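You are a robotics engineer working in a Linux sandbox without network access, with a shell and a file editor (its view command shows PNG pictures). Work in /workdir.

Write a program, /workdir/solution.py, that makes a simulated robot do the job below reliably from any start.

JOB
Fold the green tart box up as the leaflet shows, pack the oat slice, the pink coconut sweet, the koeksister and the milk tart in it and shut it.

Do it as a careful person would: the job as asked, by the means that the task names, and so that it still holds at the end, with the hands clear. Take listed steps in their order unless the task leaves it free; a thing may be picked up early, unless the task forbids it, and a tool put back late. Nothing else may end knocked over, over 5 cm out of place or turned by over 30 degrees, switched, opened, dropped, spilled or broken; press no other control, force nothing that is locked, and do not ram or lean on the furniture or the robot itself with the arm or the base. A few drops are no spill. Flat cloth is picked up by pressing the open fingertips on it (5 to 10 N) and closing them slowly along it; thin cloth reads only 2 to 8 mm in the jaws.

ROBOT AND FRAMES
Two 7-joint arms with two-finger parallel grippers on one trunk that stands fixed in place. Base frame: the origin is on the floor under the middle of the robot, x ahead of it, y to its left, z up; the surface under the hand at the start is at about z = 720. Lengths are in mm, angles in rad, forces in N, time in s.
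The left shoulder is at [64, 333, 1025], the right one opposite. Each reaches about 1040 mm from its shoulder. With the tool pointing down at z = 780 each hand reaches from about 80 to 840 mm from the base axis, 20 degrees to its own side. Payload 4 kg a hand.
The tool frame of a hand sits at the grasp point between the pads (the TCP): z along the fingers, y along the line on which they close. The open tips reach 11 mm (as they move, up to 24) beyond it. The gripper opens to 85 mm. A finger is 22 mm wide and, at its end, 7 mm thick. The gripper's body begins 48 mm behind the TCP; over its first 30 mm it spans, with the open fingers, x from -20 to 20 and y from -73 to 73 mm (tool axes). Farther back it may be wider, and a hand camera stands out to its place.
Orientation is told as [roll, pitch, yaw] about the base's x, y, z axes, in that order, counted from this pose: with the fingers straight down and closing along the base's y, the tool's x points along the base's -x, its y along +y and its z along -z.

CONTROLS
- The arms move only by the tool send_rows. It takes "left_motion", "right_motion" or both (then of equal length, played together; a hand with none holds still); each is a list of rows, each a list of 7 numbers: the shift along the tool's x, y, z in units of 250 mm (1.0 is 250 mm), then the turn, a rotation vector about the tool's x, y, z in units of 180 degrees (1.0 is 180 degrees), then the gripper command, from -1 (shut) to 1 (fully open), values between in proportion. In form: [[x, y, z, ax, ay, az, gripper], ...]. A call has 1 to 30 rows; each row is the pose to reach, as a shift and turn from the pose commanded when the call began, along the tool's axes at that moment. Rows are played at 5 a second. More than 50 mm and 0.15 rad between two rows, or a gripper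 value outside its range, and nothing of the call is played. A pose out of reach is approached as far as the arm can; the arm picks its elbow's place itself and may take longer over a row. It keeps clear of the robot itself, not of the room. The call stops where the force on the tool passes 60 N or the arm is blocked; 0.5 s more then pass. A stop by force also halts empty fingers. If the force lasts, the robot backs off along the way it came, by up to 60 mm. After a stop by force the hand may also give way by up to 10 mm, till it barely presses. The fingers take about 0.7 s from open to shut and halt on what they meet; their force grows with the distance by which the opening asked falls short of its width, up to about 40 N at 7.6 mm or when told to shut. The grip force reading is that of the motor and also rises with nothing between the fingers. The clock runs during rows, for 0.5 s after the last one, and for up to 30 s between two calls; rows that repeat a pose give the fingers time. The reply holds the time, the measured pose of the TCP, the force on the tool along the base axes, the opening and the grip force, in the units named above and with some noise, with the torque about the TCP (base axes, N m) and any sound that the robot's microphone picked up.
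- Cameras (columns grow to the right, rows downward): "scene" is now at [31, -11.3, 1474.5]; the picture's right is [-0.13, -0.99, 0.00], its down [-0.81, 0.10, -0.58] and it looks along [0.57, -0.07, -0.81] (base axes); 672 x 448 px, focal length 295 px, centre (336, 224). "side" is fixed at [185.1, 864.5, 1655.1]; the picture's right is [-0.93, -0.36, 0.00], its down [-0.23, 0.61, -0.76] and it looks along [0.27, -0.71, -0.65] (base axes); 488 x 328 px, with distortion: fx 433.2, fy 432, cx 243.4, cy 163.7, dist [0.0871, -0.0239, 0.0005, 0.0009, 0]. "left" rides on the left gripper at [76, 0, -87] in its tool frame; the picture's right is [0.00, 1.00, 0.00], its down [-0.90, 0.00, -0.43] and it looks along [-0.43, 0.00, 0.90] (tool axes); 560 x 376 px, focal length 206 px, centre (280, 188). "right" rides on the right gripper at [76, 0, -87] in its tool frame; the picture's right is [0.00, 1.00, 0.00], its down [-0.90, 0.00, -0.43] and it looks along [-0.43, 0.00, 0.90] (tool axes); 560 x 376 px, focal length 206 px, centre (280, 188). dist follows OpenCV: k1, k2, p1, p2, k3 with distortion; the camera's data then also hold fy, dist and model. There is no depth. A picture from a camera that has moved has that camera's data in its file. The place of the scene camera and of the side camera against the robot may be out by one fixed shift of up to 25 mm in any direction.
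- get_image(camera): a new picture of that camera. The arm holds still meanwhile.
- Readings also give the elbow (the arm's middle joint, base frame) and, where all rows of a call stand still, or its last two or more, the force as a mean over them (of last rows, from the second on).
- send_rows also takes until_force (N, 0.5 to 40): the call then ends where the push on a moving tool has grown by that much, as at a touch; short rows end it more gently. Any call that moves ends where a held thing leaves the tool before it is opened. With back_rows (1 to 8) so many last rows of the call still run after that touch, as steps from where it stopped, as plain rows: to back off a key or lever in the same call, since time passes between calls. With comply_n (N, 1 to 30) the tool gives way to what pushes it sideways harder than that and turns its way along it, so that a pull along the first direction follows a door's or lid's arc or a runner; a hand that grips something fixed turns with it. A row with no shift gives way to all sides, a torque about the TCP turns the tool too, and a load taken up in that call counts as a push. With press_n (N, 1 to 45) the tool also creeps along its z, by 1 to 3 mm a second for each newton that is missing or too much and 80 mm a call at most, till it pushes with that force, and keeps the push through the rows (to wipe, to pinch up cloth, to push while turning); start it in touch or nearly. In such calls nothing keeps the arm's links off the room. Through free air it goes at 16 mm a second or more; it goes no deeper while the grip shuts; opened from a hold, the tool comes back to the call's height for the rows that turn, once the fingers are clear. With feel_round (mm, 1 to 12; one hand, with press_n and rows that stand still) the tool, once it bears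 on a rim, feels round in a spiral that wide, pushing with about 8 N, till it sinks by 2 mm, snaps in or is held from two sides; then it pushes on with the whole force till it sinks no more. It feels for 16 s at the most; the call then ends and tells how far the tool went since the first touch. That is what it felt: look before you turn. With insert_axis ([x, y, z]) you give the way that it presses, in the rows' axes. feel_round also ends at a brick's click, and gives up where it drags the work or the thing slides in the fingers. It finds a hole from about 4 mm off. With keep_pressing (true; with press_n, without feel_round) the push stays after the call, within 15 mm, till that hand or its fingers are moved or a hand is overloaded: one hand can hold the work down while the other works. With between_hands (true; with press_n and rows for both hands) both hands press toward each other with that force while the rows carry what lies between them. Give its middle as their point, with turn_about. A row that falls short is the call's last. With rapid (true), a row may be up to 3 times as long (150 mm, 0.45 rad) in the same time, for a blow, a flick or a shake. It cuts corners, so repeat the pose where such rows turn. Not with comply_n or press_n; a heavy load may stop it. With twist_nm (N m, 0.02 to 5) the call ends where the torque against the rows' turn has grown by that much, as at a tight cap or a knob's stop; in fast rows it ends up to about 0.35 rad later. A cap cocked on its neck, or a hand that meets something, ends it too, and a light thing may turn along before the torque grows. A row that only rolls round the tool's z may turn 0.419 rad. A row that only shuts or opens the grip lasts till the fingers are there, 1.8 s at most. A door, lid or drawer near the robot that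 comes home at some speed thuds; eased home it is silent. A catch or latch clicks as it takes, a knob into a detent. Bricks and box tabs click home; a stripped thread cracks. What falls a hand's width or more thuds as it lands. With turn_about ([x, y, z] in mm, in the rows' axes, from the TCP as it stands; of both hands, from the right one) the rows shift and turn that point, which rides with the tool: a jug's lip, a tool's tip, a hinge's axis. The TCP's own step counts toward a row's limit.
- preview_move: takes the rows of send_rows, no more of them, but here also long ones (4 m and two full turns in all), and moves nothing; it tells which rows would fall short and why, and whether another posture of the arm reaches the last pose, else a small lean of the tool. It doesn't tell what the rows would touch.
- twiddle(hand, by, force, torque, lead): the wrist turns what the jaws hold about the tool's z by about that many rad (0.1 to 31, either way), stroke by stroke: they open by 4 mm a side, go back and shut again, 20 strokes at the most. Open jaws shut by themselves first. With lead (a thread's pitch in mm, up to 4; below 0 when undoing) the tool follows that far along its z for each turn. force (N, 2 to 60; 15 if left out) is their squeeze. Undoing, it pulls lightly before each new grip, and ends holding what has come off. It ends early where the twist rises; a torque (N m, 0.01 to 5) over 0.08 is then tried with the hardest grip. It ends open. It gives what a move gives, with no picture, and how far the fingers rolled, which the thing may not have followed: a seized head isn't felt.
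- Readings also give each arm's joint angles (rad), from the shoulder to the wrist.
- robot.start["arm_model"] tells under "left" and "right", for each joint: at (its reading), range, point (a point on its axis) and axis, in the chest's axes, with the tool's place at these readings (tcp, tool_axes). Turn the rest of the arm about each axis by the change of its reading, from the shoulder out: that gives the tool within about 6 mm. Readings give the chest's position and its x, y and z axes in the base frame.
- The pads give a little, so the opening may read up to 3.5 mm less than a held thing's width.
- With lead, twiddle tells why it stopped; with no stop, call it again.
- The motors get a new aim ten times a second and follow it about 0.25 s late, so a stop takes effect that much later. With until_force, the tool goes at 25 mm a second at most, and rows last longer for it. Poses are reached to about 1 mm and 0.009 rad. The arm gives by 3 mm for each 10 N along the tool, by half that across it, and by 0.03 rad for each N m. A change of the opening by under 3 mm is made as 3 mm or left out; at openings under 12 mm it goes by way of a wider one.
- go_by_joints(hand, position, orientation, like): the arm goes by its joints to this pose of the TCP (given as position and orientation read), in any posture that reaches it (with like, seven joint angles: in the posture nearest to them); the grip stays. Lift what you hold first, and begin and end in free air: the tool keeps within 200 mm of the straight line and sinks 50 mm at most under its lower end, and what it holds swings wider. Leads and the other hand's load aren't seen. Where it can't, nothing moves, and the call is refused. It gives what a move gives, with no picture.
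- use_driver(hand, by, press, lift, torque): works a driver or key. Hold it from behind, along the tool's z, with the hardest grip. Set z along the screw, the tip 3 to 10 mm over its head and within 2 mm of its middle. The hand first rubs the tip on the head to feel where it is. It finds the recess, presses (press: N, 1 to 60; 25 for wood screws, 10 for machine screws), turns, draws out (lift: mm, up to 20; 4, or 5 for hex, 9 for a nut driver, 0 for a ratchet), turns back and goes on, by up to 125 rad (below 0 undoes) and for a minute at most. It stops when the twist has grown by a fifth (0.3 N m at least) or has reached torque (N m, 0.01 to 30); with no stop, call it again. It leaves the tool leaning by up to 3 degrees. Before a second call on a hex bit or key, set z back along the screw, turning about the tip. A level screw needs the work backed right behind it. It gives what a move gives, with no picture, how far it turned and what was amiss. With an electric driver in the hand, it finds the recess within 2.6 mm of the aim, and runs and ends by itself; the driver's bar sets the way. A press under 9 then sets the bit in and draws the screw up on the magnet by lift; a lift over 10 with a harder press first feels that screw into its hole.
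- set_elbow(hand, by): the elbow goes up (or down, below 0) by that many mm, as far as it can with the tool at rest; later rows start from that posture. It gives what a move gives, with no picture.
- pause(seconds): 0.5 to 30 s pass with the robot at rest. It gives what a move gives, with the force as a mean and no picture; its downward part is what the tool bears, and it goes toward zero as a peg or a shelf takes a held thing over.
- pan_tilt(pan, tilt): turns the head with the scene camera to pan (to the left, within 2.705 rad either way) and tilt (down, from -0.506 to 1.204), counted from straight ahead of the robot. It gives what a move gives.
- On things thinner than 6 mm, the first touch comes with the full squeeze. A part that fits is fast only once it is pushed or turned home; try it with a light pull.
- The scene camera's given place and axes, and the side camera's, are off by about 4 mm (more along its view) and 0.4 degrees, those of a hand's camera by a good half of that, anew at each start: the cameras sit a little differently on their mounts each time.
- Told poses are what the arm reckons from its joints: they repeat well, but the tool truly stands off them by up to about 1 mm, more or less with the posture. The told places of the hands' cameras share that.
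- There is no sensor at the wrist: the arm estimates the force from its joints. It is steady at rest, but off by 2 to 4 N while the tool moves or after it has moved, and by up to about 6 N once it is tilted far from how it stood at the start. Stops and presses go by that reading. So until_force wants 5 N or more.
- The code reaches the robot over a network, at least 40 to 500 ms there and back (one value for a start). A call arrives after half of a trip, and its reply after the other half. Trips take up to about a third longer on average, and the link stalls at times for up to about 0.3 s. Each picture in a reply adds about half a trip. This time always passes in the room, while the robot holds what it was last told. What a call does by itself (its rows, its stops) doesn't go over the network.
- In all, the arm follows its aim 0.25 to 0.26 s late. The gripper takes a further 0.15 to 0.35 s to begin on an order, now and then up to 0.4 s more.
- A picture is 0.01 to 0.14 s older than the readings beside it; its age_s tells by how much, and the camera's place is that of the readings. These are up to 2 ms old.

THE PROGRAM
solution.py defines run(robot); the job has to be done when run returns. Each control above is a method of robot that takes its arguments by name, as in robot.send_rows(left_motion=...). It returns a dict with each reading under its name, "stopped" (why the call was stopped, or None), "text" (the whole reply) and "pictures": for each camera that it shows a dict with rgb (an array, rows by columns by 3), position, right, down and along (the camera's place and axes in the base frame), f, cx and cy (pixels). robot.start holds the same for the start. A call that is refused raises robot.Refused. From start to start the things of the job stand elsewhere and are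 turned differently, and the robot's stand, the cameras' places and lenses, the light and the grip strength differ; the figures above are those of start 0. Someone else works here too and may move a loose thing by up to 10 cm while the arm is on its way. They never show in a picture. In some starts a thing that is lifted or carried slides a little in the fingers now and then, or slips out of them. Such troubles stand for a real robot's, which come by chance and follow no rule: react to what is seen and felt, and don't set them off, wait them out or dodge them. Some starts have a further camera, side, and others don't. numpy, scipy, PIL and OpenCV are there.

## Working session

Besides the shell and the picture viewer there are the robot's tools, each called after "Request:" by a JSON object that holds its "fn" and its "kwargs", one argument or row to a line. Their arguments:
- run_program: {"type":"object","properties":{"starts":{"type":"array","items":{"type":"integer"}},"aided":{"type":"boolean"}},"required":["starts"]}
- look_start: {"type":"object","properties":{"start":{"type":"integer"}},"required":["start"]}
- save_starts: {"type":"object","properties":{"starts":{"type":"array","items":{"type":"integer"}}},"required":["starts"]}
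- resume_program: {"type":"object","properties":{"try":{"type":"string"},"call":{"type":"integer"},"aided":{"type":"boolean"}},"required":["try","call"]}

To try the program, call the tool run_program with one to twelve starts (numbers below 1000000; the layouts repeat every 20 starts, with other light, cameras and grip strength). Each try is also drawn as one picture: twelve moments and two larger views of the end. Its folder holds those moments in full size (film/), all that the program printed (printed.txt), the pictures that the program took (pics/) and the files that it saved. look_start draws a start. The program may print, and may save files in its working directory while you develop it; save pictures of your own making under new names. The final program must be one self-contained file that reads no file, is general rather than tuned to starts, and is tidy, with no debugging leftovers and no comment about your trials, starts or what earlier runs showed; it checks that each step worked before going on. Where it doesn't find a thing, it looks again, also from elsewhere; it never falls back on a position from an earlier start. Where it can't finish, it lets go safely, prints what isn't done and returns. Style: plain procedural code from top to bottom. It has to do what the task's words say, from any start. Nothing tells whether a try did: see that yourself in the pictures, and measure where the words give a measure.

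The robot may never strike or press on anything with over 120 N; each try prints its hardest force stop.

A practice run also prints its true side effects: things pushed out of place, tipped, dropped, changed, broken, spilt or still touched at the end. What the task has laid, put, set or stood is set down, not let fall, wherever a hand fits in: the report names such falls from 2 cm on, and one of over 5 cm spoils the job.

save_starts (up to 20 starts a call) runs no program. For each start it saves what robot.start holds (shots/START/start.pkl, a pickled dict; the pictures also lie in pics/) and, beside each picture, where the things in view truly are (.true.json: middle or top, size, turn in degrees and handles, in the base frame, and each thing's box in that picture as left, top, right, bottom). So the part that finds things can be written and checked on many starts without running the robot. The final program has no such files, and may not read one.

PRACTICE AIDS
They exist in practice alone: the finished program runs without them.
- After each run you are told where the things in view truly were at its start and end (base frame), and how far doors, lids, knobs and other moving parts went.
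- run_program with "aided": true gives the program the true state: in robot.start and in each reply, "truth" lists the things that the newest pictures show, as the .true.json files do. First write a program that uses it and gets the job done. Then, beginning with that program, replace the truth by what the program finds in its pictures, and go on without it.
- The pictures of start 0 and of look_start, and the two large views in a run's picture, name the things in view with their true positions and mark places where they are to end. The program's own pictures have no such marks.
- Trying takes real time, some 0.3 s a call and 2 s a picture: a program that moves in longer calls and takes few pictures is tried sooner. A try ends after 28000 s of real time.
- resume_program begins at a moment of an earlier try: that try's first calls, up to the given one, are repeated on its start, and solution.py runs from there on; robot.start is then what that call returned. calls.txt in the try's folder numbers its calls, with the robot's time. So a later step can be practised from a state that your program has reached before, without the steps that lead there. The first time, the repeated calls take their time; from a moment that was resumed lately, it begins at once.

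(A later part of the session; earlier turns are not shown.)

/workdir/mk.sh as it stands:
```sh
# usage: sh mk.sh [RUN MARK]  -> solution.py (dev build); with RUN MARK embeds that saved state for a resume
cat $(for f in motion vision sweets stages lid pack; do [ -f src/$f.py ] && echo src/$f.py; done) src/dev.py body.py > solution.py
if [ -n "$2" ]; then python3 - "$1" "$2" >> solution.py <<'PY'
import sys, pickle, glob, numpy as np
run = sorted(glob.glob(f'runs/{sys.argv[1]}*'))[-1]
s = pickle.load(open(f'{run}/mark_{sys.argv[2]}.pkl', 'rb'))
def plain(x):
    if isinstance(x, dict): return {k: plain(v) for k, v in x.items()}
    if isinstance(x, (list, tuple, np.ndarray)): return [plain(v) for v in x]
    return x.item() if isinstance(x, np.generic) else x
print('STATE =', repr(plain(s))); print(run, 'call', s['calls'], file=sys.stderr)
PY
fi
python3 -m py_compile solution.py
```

Request:
{"fn": "run_program", "kwargs": {
  "starts": [2,3,5,8,9,10],
  "aided": true
}}

```text
start 2: the program ran to its end; ended at 1237 s after 502 calls; force stops 0; side effects: none; picture: runs/063_start2/film.png
truly, at the start (base frame, mm): green tart box middle [600.0, -29.0, 721.0], turned 0.0 degrees; oat slice middle [566.0, -355.0, 739.0], turned -98.0 degrees; green tart box inside top [600.0, -27.0, 723.0], turned 0.0 degrees; pink coconut sweet middle [501.0, -351.0, 740.0], turned -86.0 degrees; koeksister middle [630.0, -359.0, 740.0], turned -89.0 degrees; milk tart middle [700.0, -363.0, 740.0], turned -93.0 degrees; green tart box left side middle [483.0, -29.0, 721.0], turned to 0.0 degrees (shut 90.0, open 0.0); green tart box left back ear middle [483.0, 93.0, 721.0], turned to 0.0 degrees (shut 90.0, open 0.0); cake board middle [602.0, -358.0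, 725.0], turned -93.0 degrees; green tart box left front ear middle [483.0, -151.0, 721.0], turned to -0.0 degrees (shut 90.0, open 0.0); green tart box left lid wing middle [493.0, 214.0, 721.0], turned to 0.0 degrees (shut 90.0, open 0.0); green tart box back wall middle [600.0, 94.0, 721.0], turned to -0.0 degrees (shut 90.0, open 0.0); green tart box front wall middle [600.0, -151.0, 721.0], turned to -0.0 degrees (shut 90.0, open 0.0); green tart box inner wall middle [600.0, -208.0, 721.0], turned to 0.0 degrees (shut 90.0, open 0.0); green tart box wall top middle [600.0, -180.0, 721.0], turned to -0.0 degrees (shut 90.0, open 0.0); right curtain middle [257.0, -535.0, 1430.0], slid to 480.9 (shut 0.0, open 566.0)
truly, at the end (base frame, mm): green tart box middle [601.0, -28.0, 721.0], turned -1.0 degrees; oat slice middle [629.0, -69.0, 732.0], turned -90.0 degrees; green tart box inside top [601.0, -26.0, 723.0], turned -1.0 degrees; pink coconut sweet middle [561.0, 24.0, 733.0], turned -94.0 degrees; koeksister middle [567.0, -50.0, 733.0], turned -91.0 degrees; milk tart middle [621.0, 9.0, 733.0], turned -7.0 degrees; green tart box lid flap middle [605.0, 194.0, 927.0], turned to 65.3 degrees (shut 90.0, open 0.0); green tart box wall top middle [599.0, -121.0, 773.0], turned to 90.3 degrees (shut 90.0, open 0.0); green tart box front wall middle [599.0, -125.0, 747.0], turned to 89.5 degrees (shut 90.0, open 0.0); green tart box inner wall middle [599.0, -117.0, 747.0], turned to 88.9 degrees (shut 90.0, open 0.0); green tart box right front ear middle [661.0, -122.0, 747.0], turned to 89.6 degrees (shut 90.0, open 0.0); green tart box left front ear middle [538.0, -120.0, 746.0], turned to 89.6 degrees (shut 90.0, open 0.0); green tart box lid middle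 [604.0, 156.0, 833.0], turned to 15.8 degrees (shut 90.0, open 0.0); cake board middle [602.0, -358.0, 725.0], turned -93.0 degrees; green tart box right lid wing middle [690.0, 140.0, 846.0], turned to 91.2 degrees (shut 90.0, open 0.0); green tart box left lid wing middle [517.0, 143.0, 846.0], turned to 91.7 degrees (shut 90.0, open 0.0)
truly, parts that move: green tart box left side turns from 90 (shut) to 0 (open) degrees: 0 at the start, 0 to 139 on the way, 91.2 at the end; green tart box left back ear turns from 90 (shut) to 0 (open) degrees: 0 at the start, -9.2 to 150.6 on the way, 87.8 at the end; green tart box left front ear turns from 90 (shut) to 0 (open) degrees: -0 at the start, -9.2 to 150 on the way, 89.6 at the end; green tart box left lid wing turns from 90 (shut) to 0 (open) degrees: 0 at the start, 0 to 154.5 on the way, 91.7 at the end; green tart box back wall turns from 90 (shut) to 0 (open) degrees: -0 at the start, -0.4 to 90.5 on the way, 41.6 at the end; green tart box front wall turns from 90 (shut) to 0 (open) degrees: -0 at the start, -0 to 90.7 on the way, 89.5 at the end; green tart box inner wall turns from 90 (shut) to 0 (open) degrees: 0 at the start, 0 to 127.6 on the way, 88.9 at the end; green tart box wall top turns from 90 (shut) to 0 (open) degrees: -0 at the start, -0 to 94.9 on the way, 90.3 at the end
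#174 SUM hard 36 | l 47,-87,53 F-2,1,2 | r -35,-95,11 F-2,-0,1 w9.4 fw=90 iw=86 ls=91 rs=91 wt=95
Setback: the milk tart does not go down into the box.
Setback: the milk tart is not in its place.
Setback: the milk tart is not in its place.
Not done: pack the milk tart; shut the lid.

start 3: the program ran to its end; ended at 988 s after 422 calls; force stops 0; side effects: dining curtains redge was changed; picture: runs/063_start3/film.png
truly, at the start (base frame, mm): green tart box middle [600.0, -29.0, 721.0], turned 0.0 degrees; oat slice middle [565.0, -355.0, 739.0], turned -98.0 degrees; green tart box inside top [600.0, -27.0, 723.0], turned 0.0 degrees; pink coconut sweet middle [499.0, -352.0, 740.0], turned -86.0 degrees; koeksister middle [629.0, -359.0, 740.0], turned -89.0 degrees; milk tart middle [699.0, -363.0, 740.0], turned -93.0 degrees; green tart box left side middle [483.0, -29.0, 721.0], turned to 0.0 degrees (shut 90.0, open 0.0); green tart box left back ear middle [483.0, 93.0, 721.0], turned to 0.0 degrees (shut 90.0, open 0.0); green tart box left front ear middle [483.0, -151.0, 721.0], turned to -0.0 degrees (shut 90.0, open 0.0); green tart box left lid wing middle [493.0, 214.0, 721.0], turned to 0.0 degrees (shut 90.0, open 0.0); green tart box back wall middle [600.0, 94.0, 721.0], turned to -0.0 degrees (shut 90.0, open 0.0); cake board middle [601.0, -357.0, 725.0], turned -93.0 degrees; green tart box front wall middle [600.0, -151.0, 721.0], turned to -0.0 degrees (shut 90.0, open 0.0); green tart box wall top middle [600.0, -180.0, 721.0], turned to -0.0 degrees (shut 90.0, open 0.0); green tart box lid middle [600.0, 211.0, 721.0], turned to 0.0 degrees (shut 90.0, open 0.0); right curtain middle [257.0, -535.0, 1430.0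], slid to 480.9 (shut 0.0, open 566.0)
truly, at the end (base frame, mm): green tart box middle [607.0, -61.0, 721.0], turned -8.0 degrees; oat slice middle [565.0, -355.0, 739.0], turned -98.0 degrees; green tart box inside top [607.0, -60.0, 723.0], turned -8.0 degrees; pink coconut sweet middle [499.0, -352.0, 740.0], turned -86.0 degrees; koeksister middle [629.0, -359.0, 740.0], turned -89.0 degrees; milk tart middle [699.0, -363.0, 740.0], turned -93.0 degrees; green tart box lid flap middle [648.0, 225.0, 887.0], turned to -18.1 degrees (shut 90.0, open 0.0); green tart box wall top middle [594.0, -154.0, 773.0], turned to 89.2 degrees (shut 90.0, open 0.0); green tart box right lid wing middle [743.0, 129.0, 816.0], turned to 0.1 degrees (shut 90.0, open 0.0); green tart box front wall middle [593.0, -157.0, 747.0], turned to 89.4 degrees (shut 90.0, open 0.0); green tart box inner wall middle [594.0, -150.0, 747.0], turned to 90.0 degrees (shut 90.0, open 0.0); green tart box left front ear middle [533.0, -145.0, 747.0], turned to 89.6 degrees (shut 90.0, open 0.0); green tart box right front ear middle [655.0, -163.0, 747.0], turned to 89.6 degrees (shut 90.0, open 0.0); cake board middle [601.0, -357.0, 725.0], turned -93.0 degrees; green tart box lid middle [636.0, 141.0, 813.0], turned to 12.1 degrees (shut 90.0, open 0.0); green tart box left lid wing middle [549.0, 142.0, 830.0], turned to 90.9 degrees (shut 90.0, open 0.0)
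truly, parts that move: green tart box left side turns from 90 (shut) to 0 (open) degrees: 0 at the start, 0 to 138 on the way, 91 at the end; green tart box left back ear turns from 90 (shut) to 0 (open) degrees: 0 at the start, -7 to 150.4 on the way, 89.5 at the end; green tart box left front ear turns from 90 (shut) to 0 (open) degrees: -0 at the start, -7 to 149.7 on the way, 89.6 at the end; green tart box left lid wing turns from 90 (shut) to 0 (open) degrees: 0 at the start, -0.1 to 153.1 on the way, 90.9 at the end; green tart box back wall turns from 90 (shut) to 0 (open) degrees: -0 at the start, -0.6 to 6.2 on the way, -0.1 at the end; green tart box front wall turns from 90 (shut) to 0 (open) degrees: -0 at the start, -0 to 90.5 on the way, 89.4 at the end; green tart box wall top turns from 90 (shut) to 0 (open) degrees: -0 at the start, -0 to 99.2 on the way, 89.2 at the end; green tart box lid turns from 90 (shut) to 0 (open) degrees: 0 at the start, -0.1 to 36 on the way, 12.1 at the end
#196 SUM hard 36 | l 46,-89,54 F-1,2,1 | r -33,-94,21 F-1,-0,5 w17.2 fw=89 iw=87 ls=91 rs=90 wt=80
#200 SUM hard 44 | l 46,-89,54 F-3,2,2 | r -32,-94,20 F-1,1,5 w17.2 fw=89 iw=89 ls=90 rs=90 wt=79
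#217 SUM shifted {'yaw': np.float64(-8.080097293108693)} fw=52 iw=58 ls=84 rs=84 wt=54
#217 SUM shifted {'y': np.float64(-45.85401712900213)} fw=52 iw=58 ls=84 rs=84 wt=54
Setback: the front wall does not stay locked.
#247 SUM hard 36 | l 45,-89,55 F-1,2,1 | r -34,-95,12 F-0,-0,4 w10.8 fw=90 iw=109 ls=91 rs=91 wt=70
#251 SUM hard 44 | l 45,-91,55 F1,3,-0 | r -38,-96,6 F0,-1,2 w13.2 fw=90 iw=107 ls=90 rs=90 wt=70
#268 SUM shifted {'y': np.float64(-55.42247157783675)} fw=51 iw=59 ls=82 rs=82 wt=52
Setback: the front wall does not stay locked.
Setback: a pose is out of reach.
The left hand could not be parked: a pose is out of reach.
Setback: a pose is out of reach.
The left hand could not be parked: a pose is out of reach.
Setback: a pose is out of reach.
The left hand could not be parked: a pose is out of reach.
Not done: fold the back wall, the wings and the flap; pack the oat slice; pack the pink coconut sweet; pack the koeksister; pack the milk tart; shut t

start 5: the program ran to its end; ended at 422 s after 182 calls; force stops 1, the hardest at 63 N; side effects: none; picture: runs/063_start5/film.png
truly, at the start (base frame, mm): green tart box middle [600.0, -29.0, 721.0], turned 0.0 degrees; oat slice middle [551.0, -349.0, 739.0], turned -99.0 degrees; green tart box inside top [600.0, -27.0, 723.0], turned 0.0 degrees; pink coconut sweet middle [486.0, -345.0, 740.0], turned -87.0 degrees; koeksister middle [615.0, -354.0, 740.0], turned -90.0 degrees; milk tart middle [685.0, -359.0, 740.0], turned -94.0 degrees; cake board middle [587.0, -352.0, 725.0], turned -94.0 degrees; green tart box left side middle [483.0, -29.0, 721.0], turned to 0.0 degrees (shut 90.0, open 0.0); green tart box left back ear middle [483.0, 93.0, 721.0], turned to 0.0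 degrees (shut 90.0, open 0.0); green tart box left front ear middle [483.0, -151.0, 721.0], turned to -0.0 degrees (shut 90.0, open 0.0); green tart box inner wall middle [600.0, -208.0, 721.0], turned to 0.0 degrees (shut 90.0, open 0.0); green tart box left lid wing middle [493.0, 214.0, 721.0], turned to 0.0 degrees (shut 90.0, open 0.0); green tart box wall top middle [600.0, -180.0, 721.0], turned to -0.0 degrees (shut 90.0, open 0.0); green tart box back wall middle [600.0, 93.0, 721.0], turned to -0.0 degrees (shut 90.0, open 0.0); green tart box front wall middle [600.0, -151.0, 721.0], turned to -0.0 degrees (shut 90.0, open 0.0); green tart box lid middle [600.0, 210.0, 721.0], turned to 0.0 degrees (shut 90.0, open 0.0)
truly, at the end (base frame, mm): green tart box middle [586.0, -42.0, 721.0], turned 1.0 degrees; oat slice middle [551.0, -349.0, 739.0], turned -99.0 degrees; green tart box inside top [586.0, -40.0, 723.0], turned 1.0 degrees; pink coconut sweet middle [486.0, -345.0, 740.0], turned -87.0 degrees; koeksister middle [615.0, -354.0, 740.0], turned -90.0 degrees; milk tart middle [685.0, -359.0, 740.0], turned -94.0 degrees; green tart box inner wall middle [588.0, -222.0, 722.0], turned to -0.0 degrees (shut 90.0, open 0.0); green tart box wall top middle [587.0, -193.0, 722.0], turned to -0.0 degrees (shut 90.0, open 0.0); green tart box front wall middle [587.0, -164.0, 722.0], turned to 0.3 degrees (shut 90.0, open 0.0); green tart box right front ear middle [683.0, -163.0, 747.0], turned to -1.1 degrees (shut 90.0, open 0.0); green tart box left front ear middle [492.0, -166.0, 747.0], turned to -0.8 degrees (shut 90.0, open 0.0); cake board middle [587.0, -352.0, 725.0], turned -94.0 degrees; green tart box right side middle [681.0, -41.0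, 747.0], turned to 80.6 degrees (shut 90.0, open 0.0); green tart box left side middle [491.0, -43.0, 747.0], turned to 82.8 degrees (shut 90.0, open 0.0); green tart box lid middle [583.0, 197.0, 721.0], turned to -0.0 degrees (shut 90.0, open 0.0); green tart box lid flap middle [582.0, 310.0, 722.0], turned to 0.0 degrees (shut 90.0, open 0.0)
truly, parts that move: green tart box left side turns from 90 (shut) to 0 (open) degrees: 0 at the start, 0 to 139.1 on the way, 82.8 at the end; green tart box left back ear turns from 90 (shut) to 0 (open) degrees: 0 at the start, -9.4 to 150.4 on the way, 85.4 at the end; green tart box left front ear turns from 90 (shut) to 0 (open) degrees: -0 at the start, -9.4 to -0 on the way, -0.8 at the end; green tart box inner wall turns from 90 (shut) to 0 (open) degrees: 0 at the start, 0 to 0 on the way, -0 at the end; green tart box left lid wing turns from 90 (shut) to 0 (open) degrees: 0 at the start, 0 to 0 on the way, 0 at the end; green tart box wall top turns from 90 (shut) to 0 (open) degrees: -0 at the start, -0 to -0 on the way, -0 at the end; green tart box back wall turns from 90 (shut) to 0 (open) degrees: -0 at the start, -0.4 to -0 on the way, 0 at the end; green tart box front wall turns from 90 (shut) to 0 (open) degrees: -0 at the start, -0 to 0.4 on the way, 0.3 at the end
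Setback: the back ears are not folded in.
Setback: stopped in row 8 (right hand): the force on the tool passed its limit at 63 N (the readings are from after the stop); the commanded pose is n
Setback: the back ears are not folded in.
Not done: fold in the back ears; fold in the front ears; roll and lock the front wall; fold the back wall, the wings and the flap; pack the oat slice;

start 8: the program ran to its end; ended at 1102 s after 434 calls; force stops 1, the hardest at 64 N; side effects: none; picture: runs/063_start8/film.png
truly, at the start (base frame, mm): green tart box middle [600.0, -29.0, 721.0], turned 0.0 degrees; oat slice middle [560.0, -361.0, 739.0], turned -96.0 degrees; green tart box inside top [600.0, -27.0, 723.0], turned 0.0 degrees; pink coconut sweet middle [494.0, -360.0, 740.0], turned -84.0 degrees; koeksister middle [624.0, -362.0, 740.0], turned -87.0 degrees; milk tart middle [694.0, -364.0, 740.0], turned -91.0 degrees; green tart box left back ear middle [483.0, 93.0, 721.0], turned to 0.0 degrees (shut 90.0, open 0.0); green tart box left side middle [483.0, -29.0, 721.0], turned to 0.0 degrees (shut 90.0, open 0.0); cake board middle [596.0, -362.0, 725.0], turned -91.0 degrees; green tart box back wall middle [600.0, 93.0, 721.0], turned to -0.0 degrees (shut 90.0, open 0.0); green tart box left lid wing middle [493.0, 214.0, 721.0], turned to 0.0 degrees (shut 90.0, open 0.0); green tart box lid middle [600.0, 210.0, 721.0], turned to 0.0 degrees (shut 90.0, open 0.0); green tart box left front ear middle [483.0, -151.0, 721.0], turned to -0.0 degrees (shut 90.0, open 0.0); green tart box inner wall middle [600.0, -208.0, 721.0], turned to 0.0 degrees (shut 90.0, open 0.0); green tart box front wall middle [600.0, -151.0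, 721.0], turned to -0.0 degrees (shut 90.0, open 0.0); green tart box right back ear middle [717.0, 93.0, 721.0], turned to 0.0 degrees (shut 90.0, open 0.0)
truly, at the end (base frame, mm): green tart box middle [591.0, -35.0, 721.0], turned 0.0 degrees; oat slice middle [619.0, -73.0, 732.0], turned -89.0 degrees; green tart box inside top [591.0, -34.0, 723.0], turned 0.0 degrees; pink coconut sweet middle [558.0, 15.0, 733.0], turned -89.0 degrees; koeksister middle [557.0, -60.0, 733.0], turned -89.0 degrees; milk tart middle [612.0, 5.0, 733.0], turned -2.0 degrees; green tart box wall top middle [592.0, -129.0, 773.0], turned to 86.5 degrees (shut 90.0, open 0.0); green tart box front wall middle [592.0, -132.0, 747.0], turned to 89.4 degrees (shut 90.0, open 0.0); green tart box inner wall middle [592.0, -125.0, 748.0], turned to 92.7 degrees (shut 90.0, open 0.0); green tart box lid flap middle [592.0, -121.0, 751.0], turned to 87.0 degrees (shut 90.0, open 0.0); green tart box right front ear middle [654.0, -128.0, 747.0], turned to 89.6 degrees (shut 90.0, open 0.0); green tart box left front ear middle [530.0, -129.0, 747.0], turned to 89.6 degrees (shut 90.0, open 0.0); cake board middle [598.0, -362.0, 725.0], turned -91.0 degrees; green tart box lid middle [591.0, -28.0, 772.0], turned to 92.7 degrees (shut 90.0, open 0.0); green tart box right lid wing middle [678.0, -31.0, 752.0], turned to 91.5 degrees (shut 90.0, open 0.0); green tart box left lid wing middle [504.0, -32.0, 752.0], turned to 90.8 degrees (shut 90.0, open 0.0)
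truly, parts that move: green tart box left back ear turns from 90 (shut) to 0 (open) degrees: 0 at the start, -10.4 to 150.4 on the way, 89.5 at the end; green tart box left side turns from 90 (shut) to 0 (open) degrees: 0 at the start, 0 to 139.6 on the way, 89.8 at the end; green tart box back wall turns from 90 (shut) to 0 (open) degrees: -0 at the start, -0.2 to 90.5 on the way, 87.5 at the end; green tart box left lid wing turns from 90 (shut) to 0 (open) degrees: 0 at the start, 0 to 153.3 on the way, 90.8 at the end; green tart box lid turns from 90 (shut) to 0 (open) degrees: 0 at the start, 0 to 92.7 on the way, 92.7 at the end; green tart box left front ear turns from 90 (shut) to 0 (open) degrees: -0 at the start, -10.4 to 150.5 on the way, 89.6 at the end; green tart box inner wall turns from 90 (shut) to 0 (open) degrees: 0 at the start, 0 to 129.6 on the way, 92.7 at the end; green tart box front wall turns from 90 (shut) to 0 (open) degrees: -0 at the start, -0 to 90.6 on the way, 89.4 at the end
Setback: the back ears are not folded in.
Setback: stopped in row 8 (right hand): the force on the tool passed its limit at 64 N (the readings are from after the stop); the commanded pose is n
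The box is folded, packed and shut.

start 9: the program ran to its end; ended at 992 s after 374 calls; force stops 0; side effects: none; picture: runs/063_start9/film.png
truly, at the start (base frame, mm): green tart box middle [600.0, -29.0, 721.0], turned 0.0 degrees; oat slice middle [562.0, -363.0, 739.0], turned -91.0 degrees; green tart box inside top [600.0, -27.0, 723.0], turned 0.0 degrees; pink coconut sweet middle [496.0, -368.0, 740.0], turned -79.0 degrees; koeksister middle [626.0, -358.0, 740.0], turned -82.0 degrees; milk tart middle [696.0, -353.0, 740.0], turned -86.0 degrees; green tart box left back ear middle [483.0, 93.0, 721.0], turned to 0.0 degrees (shut 90.0, open 0.0); green tart box left side middle [483.0, -29.0, 721.0], turned to 0.0 degrees (shut 90.0, open 0.0); green tart box left lid wing middle [493.0, 214.0, 721.0], turned to 0.0 degrees (shut 90.0, open 0.0); green tart box left front ear middle [483.0, -151.0, 721.0], turned to -0.0 degrees (shut 90.0, open 0.0); cake board middle [598.0, -360.0, 725.0], turned -86.0 degrees; green tart box back wall middle [600.0, 93.0, 721.0], turned to -0.0 degrees (shut 90.0, open 0.0); green tart box lid middle [600.0, 210.0, 721.0], turned to 0.0 degrees (shut 90.0, open 0.0); right curtain middle [257.0, -535.0, 1430.0], slid to 480.9 (shut 0.0, open 566.0); green tart box front wall middle [600.0, -151.0, 721.0], turned to -0.0 degrees (shut 90.0, open 0.0); green tart box wall top middle [600.0, -180.0, 721.0], turned to -0.0 degrees (shut 90.0, open 0.0)
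truly, at the end (base frame, mm): green tart box middle [600.0, -36.0, 721.0], turned 0.0 degrees; oat slice middle [630.0, -76.0, 732.0], turned -89.0 degrees; green tart box inside top [600.0, -34.0, 723.0], turned 0.0 degrees; pink coconut sweet middle [568.0, 10.0, 733.0], turned -90.0 degrees; koeksister middle [568.0, -60.0, 733.0], turned -89.0 degrees; milk tart middle [621.0, 2.0, 733.0], turned 5.0 degrees; green tart box wall top middle [600.0, -130.0, 773.0], turned to 87.1 degrees (shut 90.0, open 0.0); green tart box front wall middle [600.0, -133.0, 747.0], turned to 89.4 degrees (shut 90.0, open 0.0); green tart box lid flap middle [600.0, -121.0, 752.0], turned to 87.3 degrees (shut 90.0, open 0.0); green tart box inner wall middle [600.0, -126.0, 748.0], turned to 92.1 degrees (shut 90.0, open 0.0); green tart box right front ear middle [663.0, -129.0, 747.0], turned to 89.6 degrees (shut 90.0, open 0.0); green tart box left front ear middle [539.0, -130.0, 746.0], turned to 89.6 degrees (shut 90.0, open 0.0); cake board middle [598.0, -360.0, 725.0], turned -86.0 degrees; green tart box lid middle [600.0, -29.0, 773.0], turned to 92.3 degrees (shut 90.0, open 0.0); green tart box right lid wing middle [687.0, -32.0, 753.0], turned to 91.3 degrees (shut 90.0, open 0.0); green tart box left lid wing middle [514.0, -33.0, 753.0], turned to 91.3 degrees (shut 90.0, open 0.0)
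truly, parts that move: green tart box left back ear turns from 90 (shut) to 0 (open) degrees: 0 at the start, -10.2 to 150.7 on the way, 89.5 at the end; green tart box left side turns from 90 (shut) to 0 (open) degrees: 0 at the start, 0 to 139.5 on the way, 91 at the end; green tart box left lid wing turns from 90 (shut) to 0 (open) degrees: 0 at the start, 0 to 154.1 on the way, 91.3 at the end; green tart box left front ear turns from 90 (shut) to 0 (open) degrees: -0 at the start, -10.2 to 150.6 on the way, 89.6 at the end; green tart box back wall turns from 90 (shut) to 0 (open) degrees: -0 at the start, -0.3 to 90.5 on the way, 87.5 at the end; green tart box lid turns from 90 (shut) to 0 (open) degrees: 0 at the start, 0 to 92.3 on the way, 92.3 at the end; right curtain slides from 0 (shut) to 566 (open) mm: 480.9 at the start, 480.9 to 480.9 on the way, 480.9 at the end; green tart box front wall turns from 90 (shut) to 0 (open) degrees: -0 at the start, -0 to 90.7 on the way, 89.4 at the end
The box is folded, packed and shut.

start 10: the program ran to its end; ended at 912 s after 375 calls; force stops 0; side effects: none; picture: runs/063_start10/film.png
truly, at the start (base frame, mm): green tart box middle [600.0, -29.0, 721.0], turned 0.0 degrees; oat slice middle [562.0, -340.0, 739.0], turned -101.0 degrees; green tart box inside top [600.0, -27.0, 723.0], turned 0.0 degrees; pink coconut sweet middle [496.0, -334.0, 740.0], turned -89.0 degrees; koeksister middle [626.0, -347.0, 740.0], turned -92.0 degrees; milk tart middle [695.0, -354.0, 740.0], turned -96.0 degrees; cake board middle [598.0, -344.0, 725.0], turned -96.0 degrees; green tart box inner wall middle [600.0, -208.0, 721.0], turned to 0.0 degrees (shut 90.0, open 0.0); green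 tart box left side middle [483.0, -29.0, 721.0], turned to 0.0 degrees (shut 90.0, open 0.0); green tart box back wall middle [600.0, 93.0, 721.0], turned to -0.0 degrees (shut 90.0, open 0.0); green tart box left back ear middle [483.0, 93.0, 721.0], turned to 0.0 degrees (shut 90.0, open 0.0); green tart box wall top middle [600.0, -180.0, 721.0], turned to -0.0 degrees (shut 90.0, open 0.0); green tart box front wall middle [600.0, -151.0, 721.0], turned to -0.0 degrees (shut 90.0, open 0.0); green tart box left front ear middle [483.0, -151.0, 721.0], turned to -0.0 degrees (shut 90.0, open 0.0); green tart box right side middle [717.0, -29.0, 721.0], turned to 0.0 degrees (shut 90.0, open 0.0); green tart box right back ear middle [717.0, 93.0, 721.0], turned to 0.0 degrees (shut 90.0, open 0.0)
truly, at the end (base frame, mm): green tart box middle [600.0, -39.0, 721.0], turned 0.0 degrees; oat slice middle [629.0, -79.0, 732.0], turned -89.0 degrees; green tart box inside top [600.0, -38.0, 723.0], turned 0.0 degrees; pink coconut sweet middle [566.0, 10.0, 733.0], turned -89.0 degrees; koeksister middle [567.0, -64.0, 733.0], turned -89.0 degrees; milk tart middle [620.0, 0.0, 733.0], turned -6.0 degrees; green tart box wall top middle [600.0, -133.0, 773.0], turned to 89.7 degrees (shut 90.0, open 0.0); green tart box front wall middle [600.0, -136.0, 747.0], turned to 89.4 degrees (shut 90.0, open 0.0); green tart box lid flap middle [600.0, -125.0, 752.0], turned to 87.3 degrees (shut 90.0, open 0.0); green tart box inner wall middle [600.0, -129.0, 747.0], turned to 89.5 degrees (shut 90.0, open 0.0); green tart box right front ear middle [663.0, -132.0, 747.0], turned to 89.6 degrees (shut 90.0, open 0.0); green tart box left front ear middle [538.0, -133.0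, 747.0], turned to 89.6 degrees (shut 90.0, open 0.0); cake board middle [598.0, -344.0, 725.0], turned -96.0 degrees; green tart box lid middle [600.0, -32.0, 773.0], turned to 92.3 degrees (shut 90.0, open 0.0); green tart box right lid wing middle [686.0, -35.0, 753.0], turned to 91.5 degrees (shut 90.0, open 0.0); green tart box left lid wing middle [512.0, -36.0, 753.0], turned to 88.2 degrees (shut 90.0, open 0.0)
truly, parts that move: green tart box inner wall turns from 90 (shut) to 0 (open) degrees: 0 at the start, 0 to 126.7 on the way, 89.5 at the end; green tart box left side turns from 90 (shut) to 0 (open) degrees: 0 at the start, 0 to 139 on the way, 90.8 at the end; green tart box back wall turns from 90 (shut) to 0 (open) degrees: -0 at the start, -0.2 to 90.5 on the way, 87.5 at the end; green tart box left back ear turns from 90 (shut) to 0 (open) degrees: 0 at the start, -9.2 to 150.2 on the way, 89.5 at the end; green tart box wall top turns from 90 (shut) to 0 (open) degrees: -0 at the start, -0 to 94.3 on the way, 89.7 at the end; green tart box front wall turns from 90 (shut) to 0 (open) degrees: -0 at the start, -0 to 90.6 on the way, 89.4 at the end; green tart box left front ear turns from 90 (shut) to 0 (open) degrees: -0 at the start, -9.2 to 150.1 on the way, 89.6 at the end; green tart box right side turns from 90 (shut) to 0 (open) degrees: 0 at the start, 0 to 136.6 on the way, 89.6 at the end
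The box is folded, packed and shut.
```

```bash
cd /workdir
sed -n '/== s3/,$p' runs/063_start5/log.txt | cut -c1-140 | head -22; echo; sed -n '/== s5/,/== s6/p' runs/063_start3/log.txt | cut -c1-150
```

```text
== s3 #71 t180
#77 seen n263 599.4,-28.8,-0.5 (599,-30,-1)
#94 seen n279 599.7,-28.7,-0.5 (599,-29,-1) lbe 45(85) rbe 85(86)
#105 seen n288 597.4,-27.2,0.5 (597,-28,0) lbe 46(86) rbe 85(86)
#116 seen n290 596.2,-26.4,1.3 (595,-27,1) lbe 46(86) rbe 86(86)
Setback: the back ears are not folded in.
#116 at trouble | r -1,-55,6 F-2,2,29 
  ! #127 stopped in row 8 (right hand): the force on the tool passed its limit at 63 N (the readings are from after the stop)
Setback: stopped in row 8 (right hand): the force on the tool passed its limit at 63 N (the readings are from after the stop); the commanded
#127 at trouble | r -4,-61,6 F-1,-1,3 
#141 seen n265 592.0,-34.2,0.7 (592,-35,1)
#152 seen n281 590.6,-32.1,0.7 (591,-32,1) lbe 45(85) rbe 85(86)
#163 seen n268 589.6,-30.9,1.3 (590,-32,1) lbe 47(85) rbe 85(86)
#174 seen n276 589.6,-31.0,1.3 (589,-31,1) lbe 45(85) rbe 85(86)
Setback: the back ears are not folded in.
#174 at trouble | r 6,-46,6 F-2,2,30 
== s4 #182 t422
Not done: fold in the back ears; fold in the front ears; roll and lock the front wall; fold the back wall, the wings and the flap; pack the 

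== s5 #145 t361
#150 seen n372 603.8,-29.4,0.0 (603,-28,0) fw -4(0) iw 11(-0)
#156 seen n272 604.2,-30.3,-0.3 (603,-28,0)
#177 seen n337 604.4,-29.9,-0.1 (604,-27,0) fw 54(nan) iw 9(6)
#182 tipped | l -2,78,37 F2,0,17 w87.6 | r 0,-86,61 F1,2,4 fw=36 iw=17 ls=92 rs=92 wt=99
#189 rolled | l -2,78,37 F2,-0,16 w87.6 | r -34,-87,21 F1,7,10 w18.4 fw=89 iw=81 ls=92 rs=92 wt=84
#192 over | l 47,-89,69 F1,4,2 | r -33,-93,21 F-0,0,11 w17.6 fw=89 iw=85 ls=91 rs=91 wt=82
== over #192 t474
#193 pressed | l 45,-88,53 F1,3,28 | r -33,-93,21 F-0,1,25 w17.2 fw=89 iw=86 ls=91 rs=91 wt=81
#194 waited | l 45,-88,53 F1,3,28 | r -33,-93,21 F-0,1,25 w17.2 fw=89 iw=86 ls=91 rs=91 wt=81
  ! #196 stopped in row 30 (left hand): the arm was blocked
#196 SUM hard 36 | l 46,-89,54 F-1,2,1 | r -33,-94,21 F-1,-0,5 w17.2 fw=89 iw=87 ls=91 rs=90 wt=80
#197 pressed | l 46,-89,53 F2,1,28 | r -33,-94,20 F0,0,24 w17.2 fw=89 iw=88 ls=90 rs=90 wt=80
#198 waited | l 46,-89,53 F1,1,28 | r -33,-94,20 F0,0,24 w17.2 fw=89 iw=88 ls=90 rs=90 wt=80
  ! #200 stopped in row 30 (left hand): the arm was blocked
#200 SUM hard 44 | l 46,-89,54 F-3,2,2 | r -32,-94,20 F-1,1,5 w17.2 fw=89 iw=89 ls=90 rs=90 wt=79
#201 pressed | l 46,-90,54 F2,2,29 | r -32,-95,19 F2,1,22 w15.6 fw=89 iw=94 ls=89 rs=89 wt=76
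#202 waited | l 46,-90,54 F2,2,29 | r -32,-95,20 F1,0,22 w15.2 fw=89 iw=96 ls=89 rs=89 wt=75
#217 SUM shifted {'yaw': np.float64(-8.080097293108693)} fw=52 iw=58 ls=84 rs=84 wt=54
#217 SUM shifted {'y': np.float64(-45.85401712900213)} fw=52 iw=58 ls=84 rs=84 wt=54
#217 seen n255 604.4,-47.7,-8.2 (602,-46,-9) fw 52(52)
Setback: the front wall does not stay locked.
#217 at trouble fw=52 iw=58 ls=84 rs=84 wt=54
#230 seen n278 602.9,-47.4,-8.5 (602,-46,-9) fw 54(52) iw 54(58)
#240 rolled | l -3,77,38 F1,-1,18 w87.6 | r -35,-91,16 F1,4,2 w11.2 fw=90 iw=108 ls=92 rs=92 wt=70
#243 over | l 45,-88,66 F2,3,-3 | r -34,-95,16 F-1,-2,3 w10.8 fw=90 iw=108 ls=92 rs=92 wt=70
== over #243 t605
#244 pressed | l 45,-88,54 F3,1,26 | r -35,-94,13 F1,-1,12 w10.8 fw=90 iw=108 ls=92 rs=92 wt=70
#245 waited | l 45,-88,54 F3,1,26 | r -35,-95,13 F1,-0,11 w10.8 fw=90 iw=108 ls=92 rs=91 wt=70
  ! #247 stopped in row 30 (left hand): the arm was blocked
#247 SUM hard 36 | l 45,-89,55 F-1,2,1 | r -34,-95,12 F-0,-0,4 w10.8 fw=90 iw=109 ls=91 rs=91 wt=70
#248 pressed | l 45,-88,54 F1,2,30 | r -39,-96,7 F2,1,1 w13.2 fw=90 iw=108 ls=91 rs=91 wt=70
#249 waited | l 45,-88,54 F1,2,29 | r -38,-96,7 F2,1,2 w13.2 fw=90 iw=108 ls=91 rs=91 wt=70
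  ! #251 stopped in row 30 (left hand): the arm was blocked (hand on the other arm)
#251 SUM hard 44 | l 45,-91,55 F1,3,-0 | r -38,-96,6 F0,-1,2 w13.2 fw=90 iw=107 ls=90 rs=90 wt=70
#252 pressed | l 45,-89,54 F2,1,28 | r -36,-96,11 F1,-2,6 w11.2 fw=90 iw=108 ls=90 rs=90 wt=70
#253 waited | l 45,-89,54 F2,1,29 | r -36,-96,11 F1,-2,6 w11.2 fw=90 iw=108 ls=90 rs=90 wt=70
#268 SUM shifted {'y': np.float64(-55.42247157783675)} fw=51 iw=59 ls=82 rs=82 wt=52
#268 seen n262 607.4,-57.8,-7.9 (607,-56,-8) fw 51(51)
Setback: the front wall does not stay locked.
#268 at trouble fw=51 iw=59 ls=82 rs=82 wt=52
#281 seen n276 607.6,-57.6,-7.9 (607,-56,-8) fw 53(51) iw 55(59)
#291 rolled | l -3,77,38 F-0,0,16 w87.6 | r -36,-93,16 F2,3,1 w9.2 fw=90 iw=110 ls=92 rs=92 wt=70
#294 over | l 46,-89,71 F5,-1,3 | r -38,-94,15 F-3,1,1 w9.2 fw=90 iw=110 ls=92 rs=92 wt=70
== over #294 t736
  ! #295 heard: click, click / stopped in row 10 (right hand): the held thing left the tool
#296 pressed | l 44,-87,52 F-1,4,26 | r -37,-96,9 F1,1,5 w9.6 fw=90 iw=86 ls=91 rs=91 wt=95
#297 waited | l 44,-88,52 F-1,4,26 | r -38,-96,8 F2,1,3 w9.6 fw=90 iw=86 ls=91 rs=91 wt=95
#300 seated | l 44,-88,52 F-1,3,26 | r -38,-96,9 F1,1,1 w24.4 fw=90 iw=85 ls=91 rs=91 wt=95
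#311 seen n367 607.2,-61.2,-8.1 (607,-60,-8) fw 88(90)
== s6 #311 t770
```

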